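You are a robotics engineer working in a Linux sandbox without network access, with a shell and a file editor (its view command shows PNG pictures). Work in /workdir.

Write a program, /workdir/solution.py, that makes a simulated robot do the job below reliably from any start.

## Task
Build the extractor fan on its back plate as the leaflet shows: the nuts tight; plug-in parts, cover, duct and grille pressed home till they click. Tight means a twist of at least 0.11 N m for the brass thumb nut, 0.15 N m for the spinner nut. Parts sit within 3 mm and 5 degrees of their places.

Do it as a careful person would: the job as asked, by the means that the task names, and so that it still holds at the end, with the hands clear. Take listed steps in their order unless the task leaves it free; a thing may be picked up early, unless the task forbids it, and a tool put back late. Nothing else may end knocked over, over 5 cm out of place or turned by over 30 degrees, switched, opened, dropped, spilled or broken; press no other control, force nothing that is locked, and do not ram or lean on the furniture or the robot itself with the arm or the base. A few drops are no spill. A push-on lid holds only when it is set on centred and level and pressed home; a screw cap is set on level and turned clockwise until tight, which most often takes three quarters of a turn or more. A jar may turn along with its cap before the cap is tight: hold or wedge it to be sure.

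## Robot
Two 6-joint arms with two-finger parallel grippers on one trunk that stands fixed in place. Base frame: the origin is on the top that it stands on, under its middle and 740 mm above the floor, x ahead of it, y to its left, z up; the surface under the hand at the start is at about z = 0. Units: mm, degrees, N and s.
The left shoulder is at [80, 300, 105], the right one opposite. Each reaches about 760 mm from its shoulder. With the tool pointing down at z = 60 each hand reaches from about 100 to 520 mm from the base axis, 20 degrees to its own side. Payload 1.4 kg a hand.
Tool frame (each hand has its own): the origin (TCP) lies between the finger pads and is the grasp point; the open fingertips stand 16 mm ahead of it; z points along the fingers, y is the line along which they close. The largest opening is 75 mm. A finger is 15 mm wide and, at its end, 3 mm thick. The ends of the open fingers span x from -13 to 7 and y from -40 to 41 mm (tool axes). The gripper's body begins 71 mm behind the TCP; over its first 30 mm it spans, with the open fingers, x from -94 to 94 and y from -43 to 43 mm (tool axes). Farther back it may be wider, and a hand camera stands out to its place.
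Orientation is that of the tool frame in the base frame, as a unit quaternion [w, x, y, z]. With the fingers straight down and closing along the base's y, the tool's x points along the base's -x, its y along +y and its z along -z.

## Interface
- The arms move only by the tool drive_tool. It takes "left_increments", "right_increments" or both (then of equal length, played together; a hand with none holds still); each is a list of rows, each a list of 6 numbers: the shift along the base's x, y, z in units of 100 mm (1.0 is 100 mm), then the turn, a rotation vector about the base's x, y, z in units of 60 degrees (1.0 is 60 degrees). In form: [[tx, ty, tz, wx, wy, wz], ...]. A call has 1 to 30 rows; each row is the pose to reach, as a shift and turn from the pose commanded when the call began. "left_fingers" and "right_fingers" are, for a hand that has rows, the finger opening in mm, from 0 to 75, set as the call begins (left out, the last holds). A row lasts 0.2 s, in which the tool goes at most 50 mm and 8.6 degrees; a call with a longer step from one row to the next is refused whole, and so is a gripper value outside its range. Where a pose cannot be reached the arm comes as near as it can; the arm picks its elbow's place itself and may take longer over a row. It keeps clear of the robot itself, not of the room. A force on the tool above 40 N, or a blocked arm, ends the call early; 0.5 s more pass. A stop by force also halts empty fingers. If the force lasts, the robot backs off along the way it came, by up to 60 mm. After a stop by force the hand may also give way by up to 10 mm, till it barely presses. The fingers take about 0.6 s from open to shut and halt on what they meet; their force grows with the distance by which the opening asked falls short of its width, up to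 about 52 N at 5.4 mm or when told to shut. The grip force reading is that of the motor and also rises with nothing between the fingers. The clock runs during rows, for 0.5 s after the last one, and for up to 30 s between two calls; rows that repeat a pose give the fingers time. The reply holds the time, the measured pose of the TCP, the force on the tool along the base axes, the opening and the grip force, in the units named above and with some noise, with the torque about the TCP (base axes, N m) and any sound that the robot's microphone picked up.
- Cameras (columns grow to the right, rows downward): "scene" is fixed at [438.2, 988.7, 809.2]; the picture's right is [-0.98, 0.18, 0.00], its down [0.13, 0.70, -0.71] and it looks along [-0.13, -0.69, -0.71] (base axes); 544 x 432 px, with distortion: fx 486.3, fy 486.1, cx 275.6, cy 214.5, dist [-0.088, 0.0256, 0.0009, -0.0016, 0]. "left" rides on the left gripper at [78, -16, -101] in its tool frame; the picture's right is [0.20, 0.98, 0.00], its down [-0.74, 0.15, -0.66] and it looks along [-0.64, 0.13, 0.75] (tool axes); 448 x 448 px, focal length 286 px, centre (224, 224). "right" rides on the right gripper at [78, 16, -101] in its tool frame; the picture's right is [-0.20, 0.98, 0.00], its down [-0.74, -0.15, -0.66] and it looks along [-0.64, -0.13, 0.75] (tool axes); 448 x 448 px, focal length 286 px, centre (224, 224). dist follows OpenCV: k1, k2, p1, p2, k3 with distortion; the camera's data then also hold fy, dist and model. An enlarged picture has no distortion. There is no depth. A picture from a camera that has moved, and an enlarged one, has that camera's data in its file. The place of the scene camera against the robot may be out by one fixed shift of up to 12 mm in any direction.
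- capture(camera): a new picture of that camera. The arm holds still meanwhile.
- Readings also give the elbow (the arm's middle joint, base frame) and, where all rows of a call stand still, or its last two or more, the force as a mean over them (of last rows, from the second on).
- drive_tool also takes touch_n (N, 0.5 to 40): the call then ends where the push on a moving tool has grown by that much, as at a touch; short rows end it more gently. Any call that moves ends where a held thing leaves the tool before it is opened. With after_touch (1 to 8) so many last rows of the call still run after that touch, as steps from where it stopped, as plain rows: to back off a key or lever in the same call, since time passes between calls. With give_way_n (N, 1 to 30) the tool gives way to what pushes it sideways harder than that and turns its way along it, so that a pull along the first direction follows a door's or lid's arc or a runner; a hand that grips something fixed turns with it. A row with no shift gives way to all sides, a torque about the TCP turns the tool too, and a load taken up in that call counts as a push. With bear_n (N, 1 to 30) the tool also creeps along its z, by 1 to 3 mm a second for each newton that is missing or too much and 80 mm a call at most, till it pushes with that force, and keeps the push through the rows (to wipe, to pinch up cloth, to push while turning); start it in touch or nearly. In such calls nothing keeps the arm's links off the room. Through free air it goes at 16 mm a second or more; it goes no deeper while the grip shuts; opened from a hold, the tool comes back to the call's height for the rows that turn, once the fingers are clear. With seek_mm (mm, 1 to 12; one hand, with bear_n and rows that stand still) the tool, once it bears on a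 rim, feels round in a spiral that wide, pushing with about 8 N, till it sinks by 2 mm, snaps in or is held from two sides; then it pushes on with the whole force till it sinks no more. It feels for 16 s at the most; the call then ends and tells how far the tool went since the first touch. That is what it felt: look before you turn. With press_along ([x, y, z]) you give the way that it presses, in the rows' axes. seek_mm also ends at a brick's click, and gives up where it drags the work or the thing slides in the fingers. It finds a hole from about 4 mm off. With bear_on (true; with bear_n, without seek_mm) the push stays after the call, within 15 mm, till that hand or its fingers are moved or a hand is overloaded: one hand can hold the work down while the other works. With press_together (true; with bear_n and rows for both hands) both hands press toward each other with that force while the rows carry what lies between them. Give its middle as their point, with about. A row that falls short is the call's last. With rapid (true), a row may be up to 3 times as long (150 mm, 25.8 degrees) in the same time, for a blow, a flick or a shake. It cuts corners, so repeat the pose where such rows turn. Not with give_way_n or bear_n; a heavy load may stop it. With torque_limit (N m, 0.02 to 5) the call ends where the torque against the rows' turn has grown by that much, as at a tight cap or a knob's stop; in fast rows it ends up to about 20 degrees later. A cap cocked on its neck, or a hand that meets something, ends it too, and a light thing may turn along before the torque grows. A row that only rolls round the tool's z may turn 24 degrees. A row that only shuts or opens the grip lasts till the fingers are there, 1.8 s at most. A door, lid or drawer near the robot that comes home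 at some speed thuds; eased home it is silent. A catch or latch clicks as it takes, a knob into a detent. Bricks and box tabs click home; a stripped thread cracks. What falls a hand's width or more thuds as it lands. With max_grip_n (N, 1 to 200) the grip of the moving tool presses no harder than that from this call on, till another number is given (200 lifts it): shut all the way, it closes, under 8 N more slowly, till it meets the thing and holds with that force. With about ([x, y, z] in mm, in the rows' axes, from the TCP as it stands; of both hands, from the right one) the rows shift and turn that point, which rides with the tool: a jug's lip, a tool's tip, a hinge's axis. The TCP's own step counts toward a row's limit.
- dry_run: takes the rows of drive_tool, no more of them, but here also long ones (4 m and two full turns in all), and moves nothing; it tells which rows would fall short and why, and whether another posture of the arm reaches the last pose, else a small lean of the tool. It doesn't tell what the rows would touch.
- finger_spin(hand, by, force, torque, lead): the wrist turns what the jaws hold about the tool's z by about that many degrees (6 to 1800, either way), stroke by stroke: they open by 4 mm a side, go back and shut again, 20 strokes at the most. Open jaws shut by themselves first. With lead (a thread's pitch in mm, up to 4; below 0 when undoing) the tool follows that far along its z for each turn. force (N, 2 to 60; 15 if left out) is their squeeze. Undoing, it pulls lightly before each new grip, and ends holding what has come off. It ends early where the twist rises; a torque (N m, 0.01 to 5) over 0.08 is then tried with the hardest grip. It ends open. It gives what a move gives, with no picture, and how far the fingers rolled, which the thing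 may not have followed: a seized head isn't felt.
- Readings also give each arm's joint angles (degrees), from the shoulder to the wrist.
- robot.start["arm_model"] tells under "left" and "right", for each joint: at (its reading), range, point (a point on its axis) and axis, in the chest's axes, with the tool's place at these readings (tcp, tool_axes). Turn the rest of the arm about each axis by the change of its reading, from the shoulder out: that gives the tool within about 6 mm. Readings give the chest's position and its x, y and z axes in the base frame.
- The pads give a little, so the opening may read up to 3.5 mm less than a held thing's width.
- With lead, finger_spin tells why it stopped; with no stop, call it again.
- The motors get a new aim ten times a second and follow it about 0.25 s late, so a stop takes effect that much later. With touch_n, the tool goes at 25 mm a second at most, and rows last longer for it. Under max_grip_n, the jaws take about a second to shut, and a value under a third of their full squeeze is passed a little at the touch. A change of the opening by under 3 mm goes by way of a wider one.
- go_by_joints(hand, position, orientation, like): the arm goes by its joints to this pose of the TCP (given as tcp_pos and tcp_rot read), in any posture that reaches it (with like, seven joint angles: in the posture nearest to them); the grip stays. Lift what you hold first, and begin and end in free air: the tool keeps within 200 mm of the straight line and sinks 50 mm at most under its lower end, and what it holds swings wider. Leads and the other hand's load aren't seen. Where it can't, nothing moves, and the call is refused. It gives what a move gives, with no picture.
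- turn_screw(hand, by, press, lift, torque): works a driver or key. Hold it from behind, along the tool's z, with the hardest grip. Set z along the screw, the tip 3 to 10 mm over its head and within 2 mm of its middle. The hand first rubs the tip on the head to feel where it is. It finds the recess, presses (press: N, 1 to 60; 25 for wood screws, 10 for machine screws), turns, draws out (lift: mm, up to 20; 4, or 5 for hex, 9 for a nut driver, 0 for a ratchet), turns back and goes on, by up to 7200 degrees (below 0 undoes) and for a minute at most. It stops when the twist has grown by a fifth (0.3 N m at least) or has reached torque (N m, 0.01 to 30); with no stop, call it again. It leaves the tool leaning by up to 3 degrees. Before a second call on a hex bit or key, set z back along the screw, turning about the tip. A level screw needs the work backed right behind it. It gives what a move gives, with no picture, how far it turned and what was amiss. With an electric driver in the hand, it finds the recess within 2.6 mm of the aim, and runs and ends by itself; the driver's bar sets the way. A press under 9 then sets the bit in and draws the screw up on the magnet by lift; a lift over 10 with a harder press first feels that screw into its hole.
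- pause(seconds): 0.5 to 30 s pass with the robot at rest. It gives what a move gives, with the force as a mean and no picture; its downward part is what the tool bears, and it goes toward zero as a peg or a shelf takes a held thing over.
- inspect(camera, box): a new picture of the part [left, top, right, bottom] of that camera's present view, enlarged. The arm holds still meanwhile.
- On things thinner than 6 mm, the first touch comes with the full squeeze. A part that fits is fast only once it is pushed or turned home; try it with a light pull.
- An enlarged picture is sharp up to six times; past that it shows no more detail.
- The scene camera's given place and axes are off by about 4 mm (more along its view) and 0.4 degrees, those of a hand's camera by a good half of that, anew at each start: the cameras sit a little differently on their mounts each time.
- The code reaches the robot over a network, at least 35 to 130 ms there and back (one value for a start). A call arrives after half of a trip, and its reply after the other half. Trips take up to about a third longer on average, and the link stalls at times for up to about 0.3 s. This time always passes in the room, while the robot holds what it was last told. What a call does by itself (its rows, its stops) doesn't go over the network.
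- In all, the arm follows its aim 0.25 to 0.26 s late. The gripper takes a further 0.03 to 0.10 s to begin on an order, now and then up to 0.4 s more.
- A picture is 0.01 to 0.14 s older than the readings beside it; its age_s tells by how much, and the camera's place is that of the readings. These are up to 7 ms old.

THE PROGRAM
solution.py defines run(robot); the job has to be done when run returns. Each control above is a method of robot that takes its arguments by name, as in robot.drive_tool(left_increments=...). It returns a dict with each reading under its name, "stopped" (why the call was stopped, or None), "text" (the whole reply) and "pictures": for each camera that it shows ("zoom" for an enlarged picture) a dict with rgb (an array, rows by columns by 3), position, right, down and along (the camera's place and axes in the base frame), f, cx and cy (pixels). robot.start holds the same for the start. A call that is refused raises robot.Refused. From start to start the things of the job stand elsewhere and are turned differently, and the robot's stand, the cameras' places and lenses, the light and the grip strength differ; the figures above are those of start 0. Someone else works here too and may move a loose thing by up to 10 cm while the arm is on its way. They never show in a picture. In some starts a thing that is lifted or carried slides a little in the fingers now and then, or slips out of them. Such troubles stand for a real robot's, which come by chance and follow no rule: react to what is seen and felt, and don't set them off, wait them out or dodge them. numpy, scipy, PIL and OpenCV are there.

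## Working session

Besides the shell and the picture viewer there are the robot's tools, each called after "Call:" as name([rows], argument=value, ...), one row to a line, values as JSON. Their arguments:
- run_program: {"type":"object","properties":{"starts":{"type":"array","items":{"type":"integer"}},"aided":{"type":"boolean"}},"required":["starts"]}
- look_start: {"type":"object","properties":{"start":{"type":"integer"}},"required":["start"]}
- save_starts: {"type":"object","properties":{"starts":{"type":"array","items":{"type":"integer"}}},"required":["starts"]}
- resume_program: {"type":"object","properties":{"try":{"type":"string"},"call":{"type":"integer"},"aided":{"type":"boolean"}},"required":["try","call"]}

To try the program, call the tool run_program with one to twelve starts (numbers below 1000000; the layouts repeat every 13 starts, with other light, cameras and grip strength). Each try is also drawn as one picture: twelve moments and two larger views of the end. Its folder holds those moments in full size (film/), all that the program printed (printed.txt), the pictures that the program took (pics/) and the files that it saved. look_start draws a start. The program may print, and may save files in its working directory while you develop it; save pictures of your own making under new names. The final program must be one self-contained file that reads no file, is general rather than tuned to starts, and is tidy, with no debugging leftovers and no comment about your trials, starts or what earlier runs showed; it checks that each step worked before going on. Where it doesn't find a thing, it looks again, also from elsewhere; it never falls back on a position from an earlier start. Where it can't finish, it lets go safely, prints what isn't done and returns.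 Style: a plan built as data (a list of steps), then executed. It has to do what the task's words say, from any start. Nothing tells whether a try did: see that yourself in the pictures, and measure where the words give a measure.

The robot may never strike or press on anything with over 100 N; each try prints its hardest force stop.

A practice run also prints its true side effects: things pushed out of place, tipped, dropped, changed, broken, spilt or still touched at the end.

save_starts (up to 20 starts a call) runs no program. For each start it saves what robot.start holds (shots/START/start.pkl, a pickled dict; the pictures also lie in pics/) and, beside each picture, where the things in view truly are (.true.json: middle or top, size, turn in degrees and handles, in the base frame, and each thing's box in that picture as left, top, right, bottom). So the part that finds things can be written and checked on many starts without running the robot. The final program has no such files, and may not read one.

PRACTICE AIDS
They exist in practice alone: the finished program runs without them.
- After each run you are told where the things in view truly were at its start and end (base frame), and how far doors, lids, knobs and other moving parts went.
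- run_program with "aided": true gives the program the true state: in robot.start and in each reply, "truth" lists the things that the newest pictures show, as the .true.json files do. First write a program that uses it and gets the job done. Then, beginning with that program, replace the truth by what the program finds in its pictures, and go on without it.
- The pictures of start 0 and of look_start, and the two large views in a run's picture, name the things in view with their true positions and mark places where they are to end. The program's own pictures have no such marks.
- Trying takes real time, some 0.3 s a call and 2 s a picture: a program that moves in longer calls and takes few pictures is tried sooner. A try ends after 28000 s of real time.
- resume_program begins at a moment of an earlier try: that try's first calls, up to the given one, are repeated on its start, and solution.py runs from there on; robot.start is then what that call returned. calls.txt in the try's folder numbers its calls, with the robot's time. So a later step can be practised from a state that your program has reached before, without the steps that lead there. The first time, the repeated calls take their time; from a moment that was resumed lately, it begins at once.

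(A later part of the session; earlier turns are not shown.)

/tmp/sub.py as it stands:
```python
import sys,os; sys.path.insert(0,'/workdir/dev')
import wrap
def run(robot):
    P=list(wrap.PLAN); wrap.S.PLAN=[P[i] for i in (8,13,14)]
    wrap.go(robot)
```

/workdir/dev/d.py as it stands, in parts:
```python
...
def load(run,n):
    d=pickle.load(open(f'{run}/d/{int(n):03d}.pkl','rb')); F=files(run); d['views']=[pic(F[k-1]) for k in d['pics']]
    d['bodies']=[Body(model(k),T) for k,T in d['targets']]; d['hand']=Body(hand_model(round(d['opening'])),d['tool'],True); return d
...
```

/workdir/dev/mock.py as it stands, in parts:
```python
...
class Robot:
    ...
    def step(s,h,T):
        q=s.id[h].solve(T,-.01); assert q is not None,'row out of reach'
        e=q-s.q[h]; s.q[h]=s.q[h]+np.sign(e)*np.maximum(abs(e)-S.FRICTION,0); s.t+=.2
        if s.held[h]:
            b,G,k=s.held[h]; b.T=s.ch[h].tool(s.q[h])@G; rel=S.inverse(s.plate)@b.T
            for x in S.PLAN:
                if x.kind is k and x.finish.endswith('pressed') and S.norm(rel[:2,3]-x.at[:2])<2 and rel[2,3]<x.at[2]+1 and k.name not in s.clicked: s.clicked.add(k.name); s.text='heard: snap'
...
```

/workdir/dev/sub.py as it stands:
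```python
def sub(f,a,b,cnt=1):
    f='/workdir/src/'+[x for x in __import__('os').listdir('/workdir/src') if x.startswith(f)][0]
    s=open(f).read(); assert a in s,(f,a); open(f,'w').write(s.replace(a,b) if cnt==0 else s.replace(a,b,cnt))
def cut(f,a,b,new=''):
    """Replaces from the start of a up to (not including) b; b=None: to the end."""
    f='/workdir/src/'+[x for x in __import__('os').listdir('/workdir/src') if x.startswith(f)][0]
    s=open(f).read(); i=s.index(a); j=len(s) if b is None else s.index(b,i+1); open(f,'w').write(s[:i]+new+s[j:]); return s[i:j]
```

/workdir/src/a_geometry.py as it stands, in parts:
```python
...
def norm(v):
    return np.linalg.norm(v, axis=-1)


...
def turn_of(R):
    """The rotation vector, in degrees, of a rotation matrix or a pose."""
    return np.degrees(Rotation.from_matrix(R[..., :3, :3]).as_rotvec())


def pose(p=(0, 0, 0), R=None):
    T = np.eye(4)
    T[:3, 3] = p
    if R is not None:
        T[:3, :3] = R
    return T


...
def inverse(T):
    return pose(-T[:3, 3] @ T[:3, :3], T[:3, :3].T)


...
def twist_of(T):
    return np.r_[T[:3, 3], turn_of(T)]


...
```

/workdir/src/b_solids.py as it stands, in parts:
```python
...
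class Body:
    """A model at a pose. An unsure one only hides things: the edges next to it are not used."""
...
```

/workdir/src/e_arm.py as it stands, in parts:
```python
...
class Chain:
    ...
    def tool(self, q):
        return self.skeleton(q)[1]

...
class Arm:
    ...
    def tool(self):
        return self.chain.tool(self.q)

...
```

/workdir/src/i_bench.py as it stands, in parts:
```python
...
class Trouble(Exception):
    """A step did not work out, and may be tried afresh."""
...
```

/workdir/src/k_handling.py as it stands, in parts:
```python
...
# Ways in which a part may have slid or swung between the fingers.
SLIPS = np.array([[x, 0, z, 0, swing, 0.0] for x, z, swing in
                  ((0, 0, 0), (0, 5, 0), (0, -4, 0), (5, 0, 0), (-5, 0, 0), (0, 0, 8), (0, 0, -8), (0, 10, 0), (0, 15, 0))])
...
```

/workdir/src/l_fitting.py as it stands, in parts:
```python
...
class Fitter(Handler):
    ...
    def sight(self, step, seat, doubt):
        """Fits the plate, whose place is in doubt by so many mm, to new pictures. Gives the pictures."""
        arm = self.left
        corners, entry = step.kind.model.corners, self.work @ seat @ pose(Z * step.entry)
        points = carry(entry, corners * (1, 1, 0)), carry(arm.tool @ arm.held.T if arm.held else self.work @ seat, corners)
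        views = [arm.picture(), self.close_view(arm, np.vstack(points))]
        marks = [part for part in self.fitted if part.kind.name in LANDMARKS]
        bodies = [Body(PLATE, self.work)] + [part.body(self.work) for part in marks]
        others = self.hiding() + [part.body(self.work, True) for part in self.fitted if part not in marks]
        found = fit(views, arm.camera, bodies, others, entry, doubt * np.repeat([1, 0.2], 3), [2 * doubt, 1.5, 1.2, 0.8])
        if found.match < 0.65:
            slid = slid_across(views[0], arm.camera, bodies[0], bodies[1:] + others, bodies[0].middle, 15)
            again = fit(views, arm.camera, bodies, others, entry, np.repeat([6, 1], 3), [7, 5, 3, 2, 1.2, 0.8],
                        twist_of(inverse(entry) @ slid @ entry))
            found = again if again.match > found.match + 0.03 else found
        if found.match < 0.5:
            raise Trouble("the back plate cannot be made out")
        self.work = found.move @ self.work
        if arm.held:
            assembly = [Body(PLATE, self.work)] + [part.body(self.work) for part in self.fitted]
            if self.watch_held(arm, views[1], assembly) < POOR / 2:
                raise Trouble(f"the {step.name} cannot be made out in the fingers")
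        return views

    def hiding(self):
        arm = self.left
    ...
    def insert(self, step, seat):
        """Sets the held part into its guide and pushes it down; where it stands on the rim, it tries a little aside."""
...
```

```bash
cd /workdir && python - <<'E'
import sys; sys.path.insert(0,'dev')
from sub import *
cut('k_','SLIPS = np.array(','PINCH =','''SLIPS = np.array([[x, 0, z, 0, 0, 0] for x, z in ((0, 0), (0, 5), (0, -4), (5, 0), (-5, 0), (0, 10), (0, 15))]
                 + [[swing / 15, 0, 0, 0, swing, 0] for swing in (7, -7, 14, -14, 21, -21)])
''')
sub('l_','''                raise Trouble(f"the {step.name} cannot be made out in the fingers")
''','''                raise Trouble(f"the {step.name} cannot be made out in the fingers")
            if norm(turn_of(arm.hold.T @ arm.held.T)[:2]) > 15:
                raise Trouble(f"the {step.name} has swung between the fingers")
''')
E
cat > /tmp/w4.py <<'E'
import sys; sys.path.insert(0,'/workdir/dev')
from xlib import *
import d as D
for run,n0,ns in (('050_start54',22,(23,25,27)),('044_start41',22,(23,25))):
  run='/workdir/runs/'+run
  T0=D.load(run,n0)['held'][1]
  for n in ns:
    d=D.load(run,n); v=d['views'][-1]; tool=d['tool']; others=[Body(PLATE,d['work'])]+[Body(MODELS[k],d['work']@T) for k,T in d['fitted']]
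    body=Body(MODELS['motor'],tool@T0); res=[]
    for s in SLIPS:
        r=fit([v],d['cam'],[body],[d['hand']]+others,tool@pose(PINCH),[1,.5,3,.5,5,.5],[4,2.5,1.5,1,.6],s); res.append((round(r.match,2),twist_of(inverse(tool@pose(PINCH))@r.move@tool@pose(PINCH)).round(1).tolist()))
    print(n,[r[0] for r in res],max(res))
E
python /tmp/w4.py;  grep -v "    look\|stroke" runs/050_start53/log.txt | grep -n "TROUBLE\|reply\|pick\|put at\|STEP" | cut -c1-260
```

```text
23 [np.float64(0.23), np.float64(0.23), np.float64(0.28), np.float64(0.23), np.float64(0.28), np.float64(0.14), np.float64(0.22), np.float64(0.24), np.float64(0.37), np.float64(0.13), np.float64(0.53), np.float64(0.14), np.float64(0.37)] (np.float64(0.53), [-0.5, 0.0, 1.7, -0.8, -18.7, 1.8])
25 [np.float64(0.21), np.float64(0.24), np.float64(0.25), np.float64(0.18), np.float64(0.37), np.float64(0.22), np.float64(0.3), np.float64(0.23), np.float64(0.26), np.float64(0.2), np.float64(0.54), np.float64(0.22), np.float64(0.51)] (np.float64(0.54), [-0.4, 0.1, 1.5, -1.0, -18.9, 2.0])
27 [np.float64(0.23), np.float64(0.26), np.float64(0.26), np.float64(0.15), np.float64(0.26), np.float64(0.26), np.float64(0.27), np.float64(0.23), np.float64(0.3), np.float64(0.19), np.float64(0.53), np.float64(0.23), np.float64(0.49)] (np.float64(0.53), [-0.4, 0.1, 1.6, -1.0, -19.0, 2.0])
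23 [np.float64(0.25), np.float64(0.15), np.float64(0.37), np.float64(0.17), np.float64(0.41), np.float64(0.17), np.float64(0.12), np.float64(0.19), np.float64(0.34), np.float64(0.18), np.float64(0.41), np.float64(0.15), np.float64(0.35)] (np.float64(0.41), [0.4, 0.1, 0.9, -0.2, -12.3, 0.0])
25 [np.float64(0.73), np.float64(0.33), np.float64(0.74), np.float64(0.24), np.float64(0.73), np.float64(0.07), np.float64(0.07), np.float64(0.34), np.float64(0.73), np.float64(0.24), np.float64(0.74), np.float64(0.03), np.float64(0.74)] (np.float64(0.74), [-0.4, -0.4, 0.9, 1.4, -20.6, -3.3])
11:  246 STEP 0 grommet
12:  257   pick left grommet [194. 236.] tilt -8 skew 0
27:  307 STEP 1 grommet
28:  307   pick left grommet [506. 351.] tilt 0 skew 0
42:  351 STEP 2 grommet
43:  357   pick left duct [459. 531.] tilt 0 skew 0
50:  406    put at [ 258. -140.] up [0. 0. 1.] [([259.0, -140.0, 46.0], -160.0, 0)]
51:  406   pick left grommet [548. 570.] tilt -24 skew 0
57:  455    put at [220. 119.] up [0. 0. 1.] [([217.0, 118.0, 5.0], 167.0, 0)]
58:  455   pick left grommet [220. 119.] tilt 0 skew 0
72:  502 STEP 3 motor
73:  502   pick left motor [305.  24.] tilt 0 skew 0
87:  552 STEP 4 thumb nut
88:  552   pick left thumb nut [372. 494.] tilt -15 skew 0
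101:  780 STEP 5 thumb nut
102:  780   pick left thumb nut [387. 435.] tilt -15 skew 0
112:  933       reply left w 25.9 [353.7 361.   63. ] F [-0.8, 0.1, -0.4] | stopped in row 14 (left hand): the arm was blocked (hand on something outside); the commanded pose is now the measured one | ['stops so far: 1', 'stopped in row 14 (left hand): the arm
113:  934       reply left w 25.9 [356.6 362.2  63.2] F [1.8, -0.2, 1.3] | None | ['stops so far: 1']
114:  935       reply left w 25.9 [356.4 362.3  63.2] F [0.6, 0.9, -0.5] | None | ['stops so far: 1']
115:  938       reply left w 14.9 [356.6 362.5  60.7] F [-3.6, -1.1, -0.3] | None | ['stops so far: 1']
116:  945       reply left w 26.0 [357.9 357.2  59.4] F [-4.6, -0.4, -2.0] | None | ['stops so far: 1']
117:  952       reply left w 15.4 [355.2 360.3  58.8] F [-4.7, -3.9, -0.1] | None | ['stops so far: 1']
118:  954       reply left w 15.4 [355.9 360.2  58.5] F [-5.1, -1.7, 0.1] | None | ['stops so far: 1']
119:  960       reply left w 26.1 [357.2 356.5  58.7] F [-4.1, -0.3, -1.4] | None | ['stops so far: 1']
120:  968       reply left w 14.8 [355.7 359.9  58. ] F [-3.7, -2.4, -0.2] | None | ['stops so far: 1']
121:  969       reply left w 14.8 [355.5 359.6  57.9] F [-3.1, -2.2, -0.7] | None | ['stops so far: 1']
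122:  975       reply left w 26.1 [356.9 356.3  58.2] F [-5.9, -1.0, -1.6] | None | ['stops so far: 1']
123:  978       reply left w 15.7 [357.4 356.   59. ] F [5.7, 1.1, 1.7] | None | ['stops so far: 1']
124:  981       reply left w 15.7 [357.2 356.1  58.9] F [5.4, -0.1, 0.9] | None | ['stops so far: 1']
125:  983       reply left w 15.7 [357.  355.5  58.9] F [5.1, -0.1, 1.6] | None | ['stops so far: 1']
126:  985       reply left w 15.7 [356.9 355.9  58.5] F [4.2, -0.5, 1.3] | None | ['stops so far: 1']
127:  987       reply left w 15.0 [356.8 356.7  58.9] F [4.4, 0.1, 0.9] | None | ['stops so far: 1']
128:  989       reply left w 14.9 [356.8 357.   58.8] F [4.7, -0.5, 1.5] | None | ['stops so far: 1']
129:  991       reply left w 14.8 [356.8 356.4  58.9] F [6.0, 0.4, 1.1] | None | ['stops so far: 1']
130:  993       reply left w 14.8 [356.8 356.7  58.5] F [0.4, 0.2, 0.5] | None | ['stops so far: 1']
131:  994       reply left w 18.1 [356.8 356.6  58.5] F [1.9, 0.6, 0.2] | None | ['stops so far: 1']
132:  995       reply left w 25.8 [356.8 357.   58.5] F [0.5, -0.4, -0.1] | None | ['stops so far: 1']
133:  997       reply left w 25.8 [352.5 351.1  81.1] F [0.3, -0.5, 0.3] | None | ['stops so far: 1']
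137:  997 STEP 6 thumb nut
138: 1003       reply left w 25.8 [253.5 331.2 165.8] F [-1.4, 0.9, -1.1] | None | ['stops so far: 1']
139: 1003   pick left thumb nut [140. 279.] tilt 38 skew 0
140: 1009       reply left w 32.8 [160.4 292.9  53.9] F [-0.9, -0.6, -0.5] | None | ['stops so far: 1']
142: 1012       reply left w 32.8 [141.3 282.1  30.6] F [0.6, 0.7, -0.5] | None | ['stops so far: 1']
143: 1013       reply left w 32.8 [145.4 282.   28.8] F [-1.0, -1.8, 1.9] | None | ['stops so far: 1']
144: 1014       reply left w 32.8 [144.8 282.4  28.6] F [0.5, 0.7, -0.7] | None | ['stops so far: 1']
146: 1015       reply left w 32.8 [142.8 281.5  26.9] F [-0.2, -0.5, 0.8] | None | ['stops so far: 1']
147: 1016       reply left w 19.7 [142.8 281.5  26.9] F [0.6, -0.5, -0.2] | None | ['stops so far: 1']
148: 1018       reply left w 14.7 [142.8 281.6  26.9] F [-0.8, -0.7, 0.0] | None | ['stops so far: 1']
149: 1020       reply left w 0.0 [159.5 290.6  50.8] F [-0.1, -0.5, -0.7] | None | ['stops so far: 1']
150: 1020 TROUBLE Trouble('the thumb nut has slipped in the fingers, or out of them') ['install', 'fetch', 'bring_near', 'pick', 'slide', 'check_move', 'check_hold']
152: 1020 STEP 6 thumb nut
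153: 1022       reply right w 9.7 [ 255.7 -337.2  170.4] F [0.1, 1.1, 0.3] | stopped in row 1 (left hand): the held thing left the tool; the commanded pose is now the measured one | ['stops so far: 1', 'stopped in row 1 (left hand): the held thing left the too
154: 1024       reply right w 9.7 [ 255.7 -337.4  170.4] F [-0.1, 0.1, -0.5] | None | ['stops so far: 1']
155: 1024 TROUBLE Trouble('the right arm was stopped: stopped in row 1 (left hand): the held thing left the tool; the commanded pose is now the measured one') ['install', 'fetch', 'find', 'search', 'look_around', 'travel', 'check_move']
157: 1025       reply right w 9.7 [ 255.7 -337.4  170.4] F [0.0, -0.4, -0.3] | None | ['stops so far: 1']
158: 1025 STEP 6 thumb nut
159: 1030       reply right w 9.7 [163.2 133.6 163.3] F [0.3, 2.1, 0.8] | None | ['stops so far: 1']
162: 1039       reply left w 10.0 [238.7 391.7 158.5] F [-0.7, -2.4, -1.7] | None | ['stops so far: 1']
163: 1046       reply right w 9.7 [140.1  63.  166.9] F [0.1, 3.0, 2.0] | None | ['stops so far: 1']
166: 1056       reply right w 9.7 [ 255.9 -338.3  172.5] F [3.6, 0.6, 2.8] | None | ['stops so far: 1']
167: 1057       reply right w 9.7 [ 255.8 -337.9  172.7] F [-1.3, -0.2, 0.0] | None | ['stops so far: 1']
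168: 1061       reply left w 10.0 [254.4 331.1 163.6] F [1.1, 0.2, -0.8] | None | ['stops so far: 1']
169: 1061   pick left thumb nut [163. 300.] tilt 31 skew 0 up [0. 1. 0.] -> [0. 0. 1.]
170: 1066       reply left w 32.8 [172.2 330.7  41.9] F [0.1, 0.9, 0.7] | None | ['stops so far: 1']
172: 1070       reply left w 32.8 [165.  315.9  22.6] F [-2.2, 0.9, -1.0] | None | ['stops so far: 1']
173: 1071       reply left w 32.8 [168.4 318.2  22.1] F [-1.4, 1.1, 0.8] | None | ['stops so far: 1']
174: 1072       reply left w 32.8 [168.6 319.9  22.6] F [-0.7, 0.4, 0.0] | None | ['stops so far: 1']
175: 1073       reply left w 32.8 [168.4 320.3  22.6] F [0.0, 0.5, 0.5] | None | ['stops so far: 1']
176: 1074       reply left w 32.8 [168.3 319.5  23.1] F [1.4, 1.3, 1.0] | None | ['stops so far: 1']
178: 1074 TROUBLE Trouble('the fingers do not get to the thumb nut') ['install', 'fetch', 'bring_near', 'pick']
180: 1076       reply left w 32.8 [169.7 320.7  46.8] F [0.7, -0.2, 0.7] | None | ['stops so far: 1']
181: 1076 STEP 6 thumb nut
182: 1081       reply left w 32.8 [254.6 330.  165.5] F [-1.1, 1.6, -1.6] | None | ['stops so far: 1']
183: 1081   pick left thumb nut [160. 298.] tilt 31 skew 0 up [0. 1. 0.] -> [0. 0. 1.]
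184: 1086       reply left w 32.8 [168.4 329.2  41.8] F [0.6, 1.2, -0.2] | None | ['stops so far: 1']
186: 1090       reply left w 32.8 [163.7 316.3  22.1] F [-0.1, 1.9, -0.1] | None | ['stops so far: 1']
187: 1091       reply left w 32.8 [168.3 319.6  21.2] F [-1.5, 0.4, 0.5] | None | ['stops so far: 1']
188: 1092       reply left w 32.8 [167.9 319.1  21.9] F [-1.5, 1.0, 0.9] | None | ['stops so far: 1']
190: 1094       reply left w 32.8 [166.8 318.1  20.3] F [-2.0, 1.1, 4.7] | None | ['stops so far: 1']
191: 1095       reply left w 20.1 [166.4 318.2  20.4] F [-1.3, -0.7, 1.7] | None | ['stops so far: 1']
192: 1096       reply left w 14.9 [166.4 318.2  20.4] F [1.2, 0.8, 2.3] | None | ['stops so far: 1']
193: 1098       reply left w 14.9 [172.4 331.2  42.2] F [1.0, -0.7, 0.3] | None | ['stops so far: 1']
195: 1104       reply left w 14.9 [252.8 330.2 165.6] F [-2.2, -0.6, -1.8] | None | ['stops so far: 1']
197: 1112       reply left w 14.9 [244.7 106.2  40.8] F [0.9, -0.3, -0.4] | None | ['stops so far: 1']
198: 1115       reply left w 14.9 [254.7  88.9  26.5] F [-0.2, -1.1, -0.4] | None | ['stops so far: 1']
200: 1116       reply left w 14.9 [256.9  85.9  26.2] F [-1.3, 0.2, 2.2] | None | ['stops so far: 1']
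201: 1117       reply left w 14.9 [257.1  86.   26.3] F [0.1, 0.4, 1.3] | None | ['stops so far: 1']
202: 1118       reply left w 18.0 [257.3  86.2  26.3] F [-1.3, -2.1, 0.5] | None | ['stops so far: 1']
203: 1120       reply left w 32.8 [257.   86.2  26.1] F [-1.3, 0.0, 0.3] | None | ['stops so far: 1']
204: 1122       reply left w 32.8 [246.2 106.1  41.9] F [-0.2, -0.6, -0.1] | None | ['stops so far: 1']
205: 1122    put at [263.  78.] up [0. 0. 1.] [([260.0, 83.0, 11.0], -40.0, 0)]
206: 1122   pick left thumb nut [263.  78.] tilt -15 skew 0
207: 1127       reply left w 32.8 [256.7  85.9  52.4] F [1.5, -1.3, 0.8] | None | ['stops so far: 1']
209: 1131       reply left w 32.8 [257.9  85.3  27.7] F [1.7, -1.3, -1.1] | None | ['stops so far: 1']
210: 1132       reply left w 32.8 [257.7  84.4  29.8] F [0.8, -1.1, -0.1] | None | ['stops so far: 1']
211: 1133       reply left w 32.8 [258.8  83.1  29.6] F [0.4, -0.1, -0.5] | None | ['stops so far: 1']
212: 1134       reply left w 32.8 [258.2  83.4  30.4] F [0.0, -0.8, 0.9] | None | ['stops so far: 1']
213: 1135       reply left w 32.8 [258.5  83.6  30.3] F [0.1, -0.9, 0.6] | None | ['stops so far: 1']
215: 1136       reply left w 32.8 [258.1  84.4  27.4] F [-0.6, -0.3, 0.1] | None | ['stops so far: 1']
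216: 1137       reply left w 19.8 [258.3  84.3  27.5] F [0.9, -1.6, 1.0] | None | ['stops so far: 1']
217: 1139       reply left w 15.5 [258.2  84.2  27.4] F [-0.9, 1.1, -0.1] | None | ['stops so far: 1']
218: 1141       reply left w 15.5 [253.9  90.7  48.4] F [-0.4, -0.5, -0.7] | None | ['stops so far: 1']
220: 1146       reply left w 15.5 [355.5 280.6  81.7] F [1.9, -1.5, 0.4] | None | ['stops so far: 1']
222: 1148       reply left w 15.5 [356.6 282.1  77.2] F [2.3, -0.2, 1.0] | None | ['stops so far: 1']
224: 1149       reply left w 15.5 [354.6 282.1  74.5] F [-0.1, -1.3, -0.3] | None | ['stops so far: 1']
225: 1150       reply left w 15.5 [355.8 282.6  74.4] F [0.2, -0.6, 0.5] | None | ['stops so far: 1']
228: 1151       reply left w 15.5 [355.7 282.5  74.2] F [-0.2, -1.5, -1.1] | None | ['stops so far: 1']
229: 1152       reply left w 15.5 [355.8 282.5  74.3] F [1.4, 0.6, 1.2] | None | ['stops so far: 1']
230: 1153       reply left w 15.5 [355.9 282.2  74.2] F [1.1, 0.6, 1.0] | None | ['stops so far: 1']
232: 1155       reply left w 15.5 [356.1 282.1  65.9] F [0.1, 0.1, 0.6] | None | ['stops so far: 1']
233: 1157       reply left w 15.4 [355.3 282.3  64.1] F [4.1, -1.2, 6.4] | None | ['stops so far: 1']
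235: 1162       reply left w 15.6 [356.6 283.7  63.4] F [-5.5, 0.4, -0.1] | None | ['stops so far: 1']
236: 1169       reply left w 26.4 [359.7 276.6  64.7] F [-4.9, 0.1, -0.7] | None | ['stops so far: 1']
237: 1176       reply left w 15.4 [354.6 287.9  64. ] F [-5.0, -0.1, 1.1] | None | ['stops so far: 1']
238: 1179       reply left w 15.4 [358.5 287.   63.7] F [-5.8, 0.0, -0.2] | None | ['stops so far: 1']
239: 1185       reply left w 26.2 [363.8 275.6  63.2] F [-2.9, -1.1, -1.0] | None | ['stops so far: 1']
240: 1192       reply left w 15.4 [353.8 289.1  62.6] F [-5.5, -1.2, 0.9] | None | ['stops so far: 1']
241: 1194       reply left w 15.4 [358.7 287.8  62.4] F [-5.4, 1.2, 1.0] | None | ['stops so far: 1']
242: 1201       reply left w 25.9 [359.1 277.2  63.2] F [-4.6, 0.8, -1.4] | None | ['stops so far: 1']
243: 1208       reply left w 15.2 [354.6 287.6  62.6] F [-5.1, -1.3, 0.1] | None | ['stops so far: 1']
244: 1210       reply left w 15.2 [358.3 287.4  62.2] F [-4.0, -0.7, -0.3] | None | ['stops so far: 1']
245: 1217       reply left w 26.3 [359.6 276.4  61.7] F [-4.8, 0.2, -1.5] | None | ['stops so far: 1']
246: 1224       reply left w 15.5 [354.5 288.2  61. ] F [-4.8, -0.5, 0.3] | None | ['stops so far: 1']
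247: 1226       reply left w 15.5 [358.5 287.   60.8] F [-5.1, 0.3, 1.0] | None | ['stops so far: 1']
248: 1233       reply left w 26.1 [363.6 274.7  61.5] F [-3.9, -1.0, -0.5] | None | ['stops so far: 1']
249: 1240       reply left w 16.3 [354.1 289.3  61. ] F [-5.7, -0.2, 1.1] | None | ['stops so far: 1']
250: 1242       reply left w 16.3 [358.8 287.9  60.6] F [-5.5, 0.0, 0.3] | None | ['stops so far: 1']
251: 1249       reply left w 25.8 [363.6 275.2  61.2] F [-2.8, 0.2, -0.3] | None | ['stops so far: 1']
252: 1256       reply left w 15.6 [353.5 290.1  60.5] F [-4.9, -0.2, -0.4] | None | ['stops so far: 1']
253: 1258       reply left w 15.3 [359.1 289.   60.1] F [-5.2, 0.4, 0.2] | None | ['stops so far: 1']
254: 1265       reply left w 26.2 [360.  275.2  60.1] F [-3.6, 0.1, -1.0] | None | ['stops so far: 1']
255: 1272       reply left w 15.8 [353.5 290.1  59.3] F [-5.9, -0.5, 0.3] | None | ['stops so far: 1']
256: 1274       reply left w 15.4 [358.9 288.7  58.8] F [-4.7, 0.6, 0.6] | None | ['stops so far: 1']
257: 1281       reply left w 26.3 [363.8 274.5  60.6] F [-3.4, -1.2, -1.3] | None | ['stops so far: 1']
258: 1288       reply left w 15.7 [353.4 290.4  59.7] F [-4.3, 0.5, 0.7] | None | ['stops so far: 1']
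259: 1290       reply left w 15.5 [359.8 289.5  59.2] F [-2.5, 1.4, 1.7] | None | ['stops so far: 1']
260: 1297       reply left w 26.7 [364.2 273.7  59.2] F [-4.1, -1.5, 0.1] | None | ['stops so far: 1']
261: 1304       reply left w 16.4 [353.7 290.1  57.9] F [-6.3, -0.4, 0.9] | None | ['stops so far: 1']
262: 1306       reply left w 16.4 [359.1 288.8  57.6] F [-4.6, 0.1, 0.3] | None | ['stops so far: 1']
263: 1312       reply left w 26.5 [364.1 273.7  59. ] F [-4.3, -1.4, 0.0] | None | ['stops so far: 1']
< truncated lines 146-414 >
... ['stops so far: 2, the hardest at 40 N']
619: 1786       reply left w 24.6 [376.1 320.  124. ] F [-1.6, -0.2, -0.9] | None | ['stops so far: 2, the hardest at 40 N']
621: 1788       reply left w 24.6 [376.3 319.7 113.8] F [-2.8, -0.3, -0.6] | None | ['stops so far: 2, the hardest at 40 N']
622: 1789       reply left w 24.6 [376.1 320.6 113.3] F [4.9, -0.4, 4.9] | None | ['stops so far: 2, the hardest at 40 N']
624: 1795       reply left w 24.8 [378.5 323.9 112.1] F [-5.6, -1.4, -0.9] | None | ['stops so far: 2, the hardest at 40 N']
625: 1802       reply left w 35.0 [380.7 319.1 110.6] F [-3.6, 0.2, -1.8] | None | ['stops so far: 2, the hardest at 40 N']
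626: 1808       reply left w 24.8 [378.1 322.9 109.5] F [-5.6, -2.1, -0.5] | None | ['stops so far: 2, the hardest at 40 N']
627: 1810       reply left w 24.8 [378.2 322.8 109.6] F [-5.8, -0.8, 0.1] | None | ['stops so far: 2, the hardest at 40 N']
628: 1817       reply left w 34.8 [379.7 319.4 109. ] F [-4.7, -0.1, -3.0] | None | ['stops so far: 2, the hardest at 40 N']
629: 1824       reply left w 24.8 [378.2 322.5 108.5] F [-5.6, -3.0, 0.9] | None | ['stops so far: 2, the hardest at 40 N']
630: 1826       reply left w 24.8 [378.1 321.8 108.3] F [-4.7, -0.8, 0.2] | None | ['stops so far: 2, the hardest at 40 N']
631: 1833       reply left w 34.8 [379.8 318.8 108.5] F [-4.9, 0.4, -2.6] | None | ['stops so far: 2, the hardest at 40 N']
632: 1840       reply left w 24.6 [377.8 323.  107.5] F [-6.3, -3.0, 0.5] | None | ['stops so far: 2, the hardest at 40 N']
633: 1842       reply left w 24.6 [378.4 323.  107.6] F [-6.2, -0.9, -0.5] | None | ['stops so far: 2, the hardest at 40 N']
634: 1849       reply left w 34.8 [379.9 319.1 108.1] F [-4.3, -0.4, -2.2] | None | ['stops so far: 2, the hardest at 40 N']
635: 1856       reply left w 24.9 [378.  322.4 107.3] F [-4.6, -2.7, -0.4] | None | ['stops so far: 2, the hardest at 40 N']
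636: 1858       reply left w 24.9 [378.4 322.7 107. ] F [-4.7, -1.5, 0.3] | None | ['stops so far: 2, the hardest at 40 N']
637: 1864       reply left w 35.0 [380.2 319.2 105.9] F [-4.2, -0.1, -2.2] | None | ['stops so far: 2, the hardest at 40 N']
638: 1871       reply left w 25.2 [377.7 323.  104.9] F [-5.5, -2.7, 0.0] | None | ['stops so far: 2, the hardest at 40 N']
639: 1874       reply left w 25.2 [378.2 323.2 104.7] F [-5.2, -0.9, 0.6] | None | ['stops so far: 2, the hardest at 40 N']
640: 1880       reply left w 35.1 [380.3 318.4 105.9] F [-4.9, 0.0, -2.3] | None | ['stops so far: 2, the hardest at 40 N']
641: 1887       reply left w 25.0 [377.7 323.3 104.9] F [-5.3, -2.9, 0.1] | None | ['stops so far: 2, the hardest at 40 N']
642: 1889       reply left w 25.0 [378.6 323.4 104.8] F [-4.8, -1.0, -0.6] | None | ['stops so far: 2, the hardest at 40 N']
643: 1896       reply left w 35.1 [379.7 319.4 104.4] F [-6.1, 0.9, -2.0] | None | ['stops so far: 2, the hardest at 40 N']
644: 1903       reply left w 25.3 [378.  322.7 103.5] F [-4.1, -3.0, 0.3] | None | ['stops so far: 2, the hardest at 40 N']
645: 1905       reply left w 25.1 [378.3 322.2 103.6] F [-5.1, -1.6, 0.0] | None | ['stops so far: 2, the hardest at 40 N']
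646: 1912       reply left w 35.3 [380.1 319.  104.8] F [-4.9, -0.1, -2.7] | None | ['stops so far: 2, the hardest at 40 N']
647: 1919       reply left w 25.0 [378.2 322.8 104.1] F [-4.8, -2.9, -0.7] | None | ['stops so far: 2, the hardest at 40 N']
648: 1921       reply left w 25.0 [378.6 322.8 103.8] F [-4.1, -1.2, 0.1] | None | ['stops so far: 2, the hardest at 40 N']
649: 1928       reply left w 34.9 [379.7 319.1 104.4] F [-5.2, 0.2, -2.5] | None | ['stops so far: 2, the hardest at 40 N']
650: 1935       reply left w 24.7 [378.2 322.4 103.5] F [-4.5, -3.1, -0.2] | None | ['stops so far: 2, the hardest at 40 N']
651: 1937       reply left w 24.7 [378.2 322.5 103.2] F [-6.0, -1.7, -0.2] | None | ['stops so far: 2, the hardest at 40 N']
652: 1944       reply left w 34.7 [379.5 318.7 103.6] F [-5.7, -0.3, -2.2] | None | ['stops so far: 2, the hardest at 40 N']
653: 1948       reply left w 24.9 [377.6 318.7 104.4] F [4.0, 0.2, 2.5] | None | ['stops so far: 2, the hardest at 40 N']
654: 1951       reply left w 24.3 [377.2 318.2 104.1] F [4.1, -0.1, 2.5] | None | ['stops so far: 2, the hardest at 40 N']
655: 1953       reply left w 24.3 [376.8 319.  104.2] F [5.3, 0.0, 3.5] | None | ['stops so far: 2, the hardest at 40 N']
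656: 1955       reply left w 24.3 [376.6 319.4 104.2] F [5.1, -0.6, 3.4] | None | ['stops so far: 2, the hardest at 40 N']
657: 1957       reply left w 24.3 [376.4 319.5 104.1] F [5.6, -1.8, 4.3] | None | ['stops so far: 2, the hardest at 40 N']
658: 1959       reply left w 24.3 [376.4 319.5 104. ] F [4.0, -1.5, 4.0] | None | ['stops so far: 2, the hardest at 40 N']
659: 1961       reply left w 24.3 [376.4 319.5 103.9] F [2.8, -1.0, 2.3] | None | ['stops so far: 2, the hardest at 40 N']
660: 1962       reply left w 24.3 [376.4 320.1 104. ] F [1.3, -1.5, 1.8] | None | ['stops so far: 2, the hardest at 40 N']
661: 1964       reply left w 24.3 [376.3 320.1 104.1] F [1.4, -1.4, 1.6] | None | ['stops so far: 2, the hardest at 40 N']
662: 1966       reply left w 24.3 [376.3 320.  104. ] F [0.6, -1.0, 0.1] | None | ['stops so far: 2, the hardest at 40 N']
663: 1967       reply left w 27.4 [376.3 319.9 104.2] F [0.3, 0.0, 0.2] | None | ['stops so far: 2, the hardest at 40 N']
664: 1968       reply left w 35.3 [376.3 320.3 104.2] F [-0.5, -0.3, 0.0] | None | ['stops so far: 2, the hardest at 40 N']
665: 1970       reply left w 35.3 [367.1 318.  134.4] F [0.7, -0.5, 0.0] | None | ['stops so far: 2, the hardest at 40 N']
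669: 1970 STEP 13 duct
670: 1970   pick left duct [ 258. -140.] tilt -15 skew 0
671: 1979       reply left w 32.1 [ 207.8 -100.2  119.9] F [2.0, -5.8, 3.6] | None | ['stops so far: 2, the hardest at 40 N']
672: 1980       reply left w 32.1 [208.5 -99.2 118. ] F [1.0, -3.3, 1.2] | None | ['stops so far: 2, the hardest at 40 N']
674: 1983       reply left w 32.1 [ 208.4 -110.5   79.5] F [-1.1, 2.0, -0.9] | None | ['stops so far: 2, the hardest at 40 N']
675: 1984       reply left w 32.1 [ 206.7 -111.8   79.7] F [-0.1, -0.5, -0.2] | None | ['stops so far: 2, the hardest at 40 N']
676: 1985       reply left w 32.1 [ 207.  -111.8   75.5] F [-0.3, 1.6, -1.1] | None | ['stops so far: 2, the hardest at 40 N']
677: 1986       reply left w 32.1 [ 206.6 -111.9   75.7] F [0.1, 0.7, -1.1] | None | ['stops so far: 2, the hardest at 40 N']
678: 1987       reply left w 32.1 [ 207.  -111.7   76.1] F [1.6, -4.6, 0.4] | None | ['stops so far: 2, the hardest at 40 N']
679: 1988       reply left w 32.1 [ 207.6 -113.5   78.6] F [1.8, -3.8, 1.0] | None | ['stops so far: 2, the hardest at 40 N']
680: 1989       reply left w 32.1 [ 206.7 -109.8   76.5] F [-0.3, 0.1, 0.2] | None | ['stops so far: 2, the hardest at 40 N']
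681: 1990       reply left w 32.1 [ 206.2 -113.1   77.4] F [0.6, -1.1, -0.8] | None | ['stops so far: 2, the hardest at 40 N']
682: 1991       reply left w 32.1 [ 207.2 -112.9   77.9] F [0.5, -2.4, 1.1] | None | ['stops so far: 2, the hardest at 40 N']
683: 1992       reply left w 32.1 [ 207.4 -112.8   77.6] F [-1.0, 2.5, -1.4] | None | ['stops so far: 2, the hardest at 40 N']
684: 1993       reply left w 32.1 [ 206.7 -112.4   78.3] F [0.6, -2.2, 0.8] | None | ['stops so far: 2, the hardest at 40 N']
686: 1994       reply left w 32.1 [ 206.9 -112.3   77.9] F [-2.0, 4.1, -0.8] | None | ['stops so far: 2, the hardest at 40 N']
687: 1995       reply left w 6.5 [ 206.9 -112.4   78. ] F [-0.1, -0.8, 0.8] | None | ['stops so far: 2, the hardest at 40 N']
688: 1996       reply left w 3.7 [ 206.7 -112.    77.9] F [-1.3, 5.1, -0.6] | None | ['stops so far: 2, the hardest at 40 N']
689: 1999       reply left w 3.7 [ 212.1 -102.6  114. ] F [-1.1, 3.1, -3.8] | None | ['stops so far: 2, the hardest at 40 N']
691: 2006       reply left w 3.7 [361.1 258.5 199.8] F [5.3, -0.1, 2.6] | None | ['stops so far: 2, the hardest at 40 N']
692: 2007       reply left w 3.7 [361.3 259.2 199.2] F [-1.1, -0.9, -1.2] | None | ['stops so far: 2, the hardest at 40 N']
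694: 2010       reply left w 3.7 [362.2 262.9 122.9] F [-0.1, -0.5, 0.7] | None | ['stops so far: 2, the hardest at 40 N']
696: 2013       reply left w 3.7 [362.5 262.3 112. ] F [-0.6, 0.3, -1.5] | None | ['stops so far: 2, the hardest at 40 N']
698: 2014       reply left w 3.7 [361.6 261.5 115.7] F [-1.0, 0.7, -0.8] | None | ['stops so far: 2, the hardest at 40 N']
699: 2015       reply left w 3.7 [361.8 262.  108.8] F [3.3, -1.2, 0.4] | None | ['stops so far: 2, the hardest at 40 N']
700: 2016       reply left w 3.7 [361.9 261.9 115.3] F [0.9, -0.6, 0.1] | None | ['stops so far: 2, the hardest at 40 N']
701: 2017       reply left w 3.7 [361.8 261.6 109. ] F [2.9, -0.4, -0.3] | None | ['stops so far: 2, the hardest at 40 N']
705: 2019       reply left w 3.7 [362.1 261.4 114.2] F [-0.7, 0.3, -0.2] | None | ['stops so far: 2, the hardest at 40 N']
706: 2020       reply left w 3.7 [361.6 261.9 110.2] F [0.8, -0.2, -1.1] | None | ['stops so far: 2, the hardest at 40 N']
707: 2021       reply left w 3.7 [361.6 261.9 110.2] F [1.1, -1.3, 1.0] | None | ['stops so far: 2, the hardest at 40 N']
708: 2022       reply left w 3.7 [362.4 261.8 110.1] F [1.4, -1.0, -1.0] | None | ['stops so far: 2, the hardest at 40 N']
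709: 2023       reply left w 3.7 [362.  261.6 110.1] F [0.6, 0.4, -1.5] | None | ['stops so far: 2, the hardest at 40 N']
711: 2024       reply left w 3.7 [361.9 261.4 104.2] F [-1.3, 0.3, -0.7] | None | ['stops so far: 2, the hardest at 40 N']
712: 2026       reply left w 3.7 [360.4 260.1 100.9] F [2.5, 2.1, 9.2] | None | ['heard: snap', 'stops so far: 2, the hardest at 40 N']
714: 2028       reply left w 3.7 [360.9 261.6 101.6] F [-0.4, -1.6, 0.3] | None | ['stops so far: 2, the hardest at 40 N']
715: 2029       reply left w 4.8 [360.7 260.9 101.8] F [0.5, 0.7, 0.7] | None | ['stops so far: 2, the hardest at 40 N']
716: 2030       reply left w 12.3 [360.8 261.3 101.8] F [1.1, 0.1, 0.2] | None | ['stops so far: 2, the hardest at 40 N']
717: 2032       reply left w 12.3 [349.5 264.6 138.6] F [2.6, -0.1, 0.9] | None | ['stops so far: 2, the hardest at 40 N']
719: 2032 STEP 14 grille
720: 2032   pick left grille [177. 557.] tilt -8 skew 0
721: 2040       reply left w 50.4 [174.2 550.2  53.5] F [0.9, 0.8, -0.2] | None | ['stops so far: 2, the hardest at 40 N']
723: 2043       reply left w 50.4 [175.8 554.4  28.8] F [1.4, 2.4, 0.2] | None | ['stops so far: 2, the hardest at 40 N']
724: 2044       reply left w 50.4 [175.4 556.   28.8] F [1.2, 0.0, 0.7] | None | ['stops so far: 2, the hardest at 40 N']
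726: 2045       reply left w 50.0 [176.  555.6  28. ] F [0.5, -0.1, 0.0] | None | ['stops so far: 2, the hardest at 40 N']
727: 2046       reply left w 37.1 [175.8 555.7  28. ] F [-0.3, 0.4, -0.5] | None | ['stops so far: 2, the hardest at 40 N']
728: 2048       reply left w 32.4 [175.8 555.7  28.1] F [0.3, 1.0, 1.5] | None | ['stops so far: 2, the hardest at 40 N']
729: 2050       reply left w 32.4 [173.2 550.6  53.2] F [0.1, 0.0, -1.6] | None | ['stops so far: 2, the hardest at 40 N']
731: 2056       reply left w 32.4 [378.8 319.1 174.7] F [-2.1, -0.6, -2.2] | None | ['stops so far: 2, the hardest at 40 N']
733: 2058       reply left w 32.4 [381.9 318.4 150.6] F [2.2, 1.3, 0.5] | None | ['stops so far: 2, the hardest at 40 N']
735: 2061       reply left w 32.4 [381.4 318.4 141.1] F [2.1, 0.9, 0.4] | None | ['stops so far: 2, the hardest at 40 N']
737: 2062       reply left w 32.4 [379.  318.9 141.2] F [-2.9, 0.6, -2.2] | None | ['stops so far: 2, the hardest at 40 N']
738: 2063       reply left w 32.4 [379.2 318.7 141.3] F [-0.3, 0.1, -1.2] | None | ['stops so far: 2, the hardest at 40 N']
739: 2064       reply left w 32.4 [379.2 319.  141.3] F [0.3, -1.1, 0.1] | None | ['stops so far: 2, the hardest at 40 N']
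740: 2065       reply left w 32.4 [379.4 319.2 141.2] F [1.4, 1.2, 1.0] | None | ['stops so far: 2, the hardest at 40 N']
741: 2066       reply left w 32.4 [380.1 318.4 140.9] F [-2.2, -0.5, -1.4] | None | ['stops so far: 2, the hardest at 40 N']
742: 2067       reply left w 32.4 [378.3 319.1 141.2] F [-2.2, -0.2, -2.7] | None | ['stops so far: 2, the hardest at 40 N']
743: 2068       reply left w 32.4 [380.1 318.3 141.3] F [-0.4, 0.8, 0.2] | None | ['stops so far: 2, the hardest at 40 N']
744: 2069       reply left w 32.4 [379.4 318.  141. ] F [-1.4, -1.2, -1.2] | None | ['stops so far: 2, the hardest at 40 N']
745: 2070       reply left w 32.4 [379.4 318.2 141. ] F [-1.4, -0.3, -2.1] | None | ['stops so far: 2, the hardest at 40 N']
746: 2071       reply left w 32.4 [379.6 318.7 141.3] F [1.6, 0.0, 1.1] | None | ['stops so far: 2, the hardest at 40 N']
747: 2072       reply left w 32.4 [379.5 318.2 141.1] F [-1.4, 0.3, -0.5] | None | ['stops so far: 2, the hardest at 40 N']
748: 2073       reply left w 32.4 [379.6 318.4 141.1] F [-0.3, -0.3, -1.5] | None | ['stops so far: 2, the hardest at 40 N']
751: 2075       reply left w 32.4 [380.  318.8 141.2] F [0.1, -0.2, 0.0] | None | ['stops so far: 2, the hardest at 40 N']
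752: 2076       reply left w 32.4 [379.9 319.  141.1] F [-0.8, -0.2, -0.3] | None | ['stops so far: 2, the hardest at 40 N']
754: 2077       reply left w 32.4 [380.4 319.3 137.1] F [2.5, 0.0, 1.1] | None | ['stops so far: 2, the hardest at 40 N']
755: 2079       reply left w 32.4 [380.4 319.4 133.8] F [3.1, -0.7, 0.9] | None | ['stops so far: 2, the hardest at 40 N']
757: 2080       reply left w 32.4 [380.3 319.1 133.4] F [0.3, -0.5, 0.6] | None | ['stops so far: 2, the hardest at 40 N']
758: 2081       reply left w 35.3 [380.3 319.5 133.3] F [-0.6, 0.9, -0.2] | None | ['stops so far: 2, the hardest at 40 N']
759: 2082       reply left w 43.4 [380.3 319.2 133.3] F [0.1, -0.4, 0.6] | None | ['stops so far: 2, the hardest at 40 N']
760: 2084       reply left w 43.4 [375.5 319.2 157. ] F [-1.4, -0.4, -2.7] | None | ['stops so far: 2, the hardest at 40 N']
761: 2086       reply left w 2.8 [375.6 319.1 157. ] F [-2.6, -1.5, -2.9] | None | ['stops so far: 2, the hardest at 40 N']
762: 2088       reply left w 2.8 [385.1 319.6 146.1] F [-0.9, -0.2, 1.7] | None | ['stops so far: 2, the hardest at 40 N']
763: 2090       reply left w 2.8 [385.2 319.6 143.5] F [1.3, 0.4, 10.7] | None | ['heard: snap', 'stops so far: 2, the hardest at 40 N']
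764: 2092       reply left w 2.8 [385.3 318.9 143.1] F [2.3, 0.7, 16.7] | None | ['stops so far: 2, the hardest at 40 N']
765: 2094       reply left w 2.8 [385.3 319.1 142.6] F [1.7, 0.5, 19.3] | None | ['stops so far: 2, the hardest at 40 N']
766: 2095       reply left w 2.8 [384.8 318.7 144.8] F [1.1, -0.6, 4.4] | None | ['stops so far: 2, the hardest at 40 N']
767: 2097       reply left w 2.8 [374.7 319.2 154.4] F [-0.9, 0.8, -2.3] | None | ['stops so far: 2, the hardest at 40 N']
770: 2100       reply left w 2.8 [253.7 331.  166.8] F [-0.8, 0.6, 0.3] | None | ['stops so far: 2, the hardest at 40 N']
```

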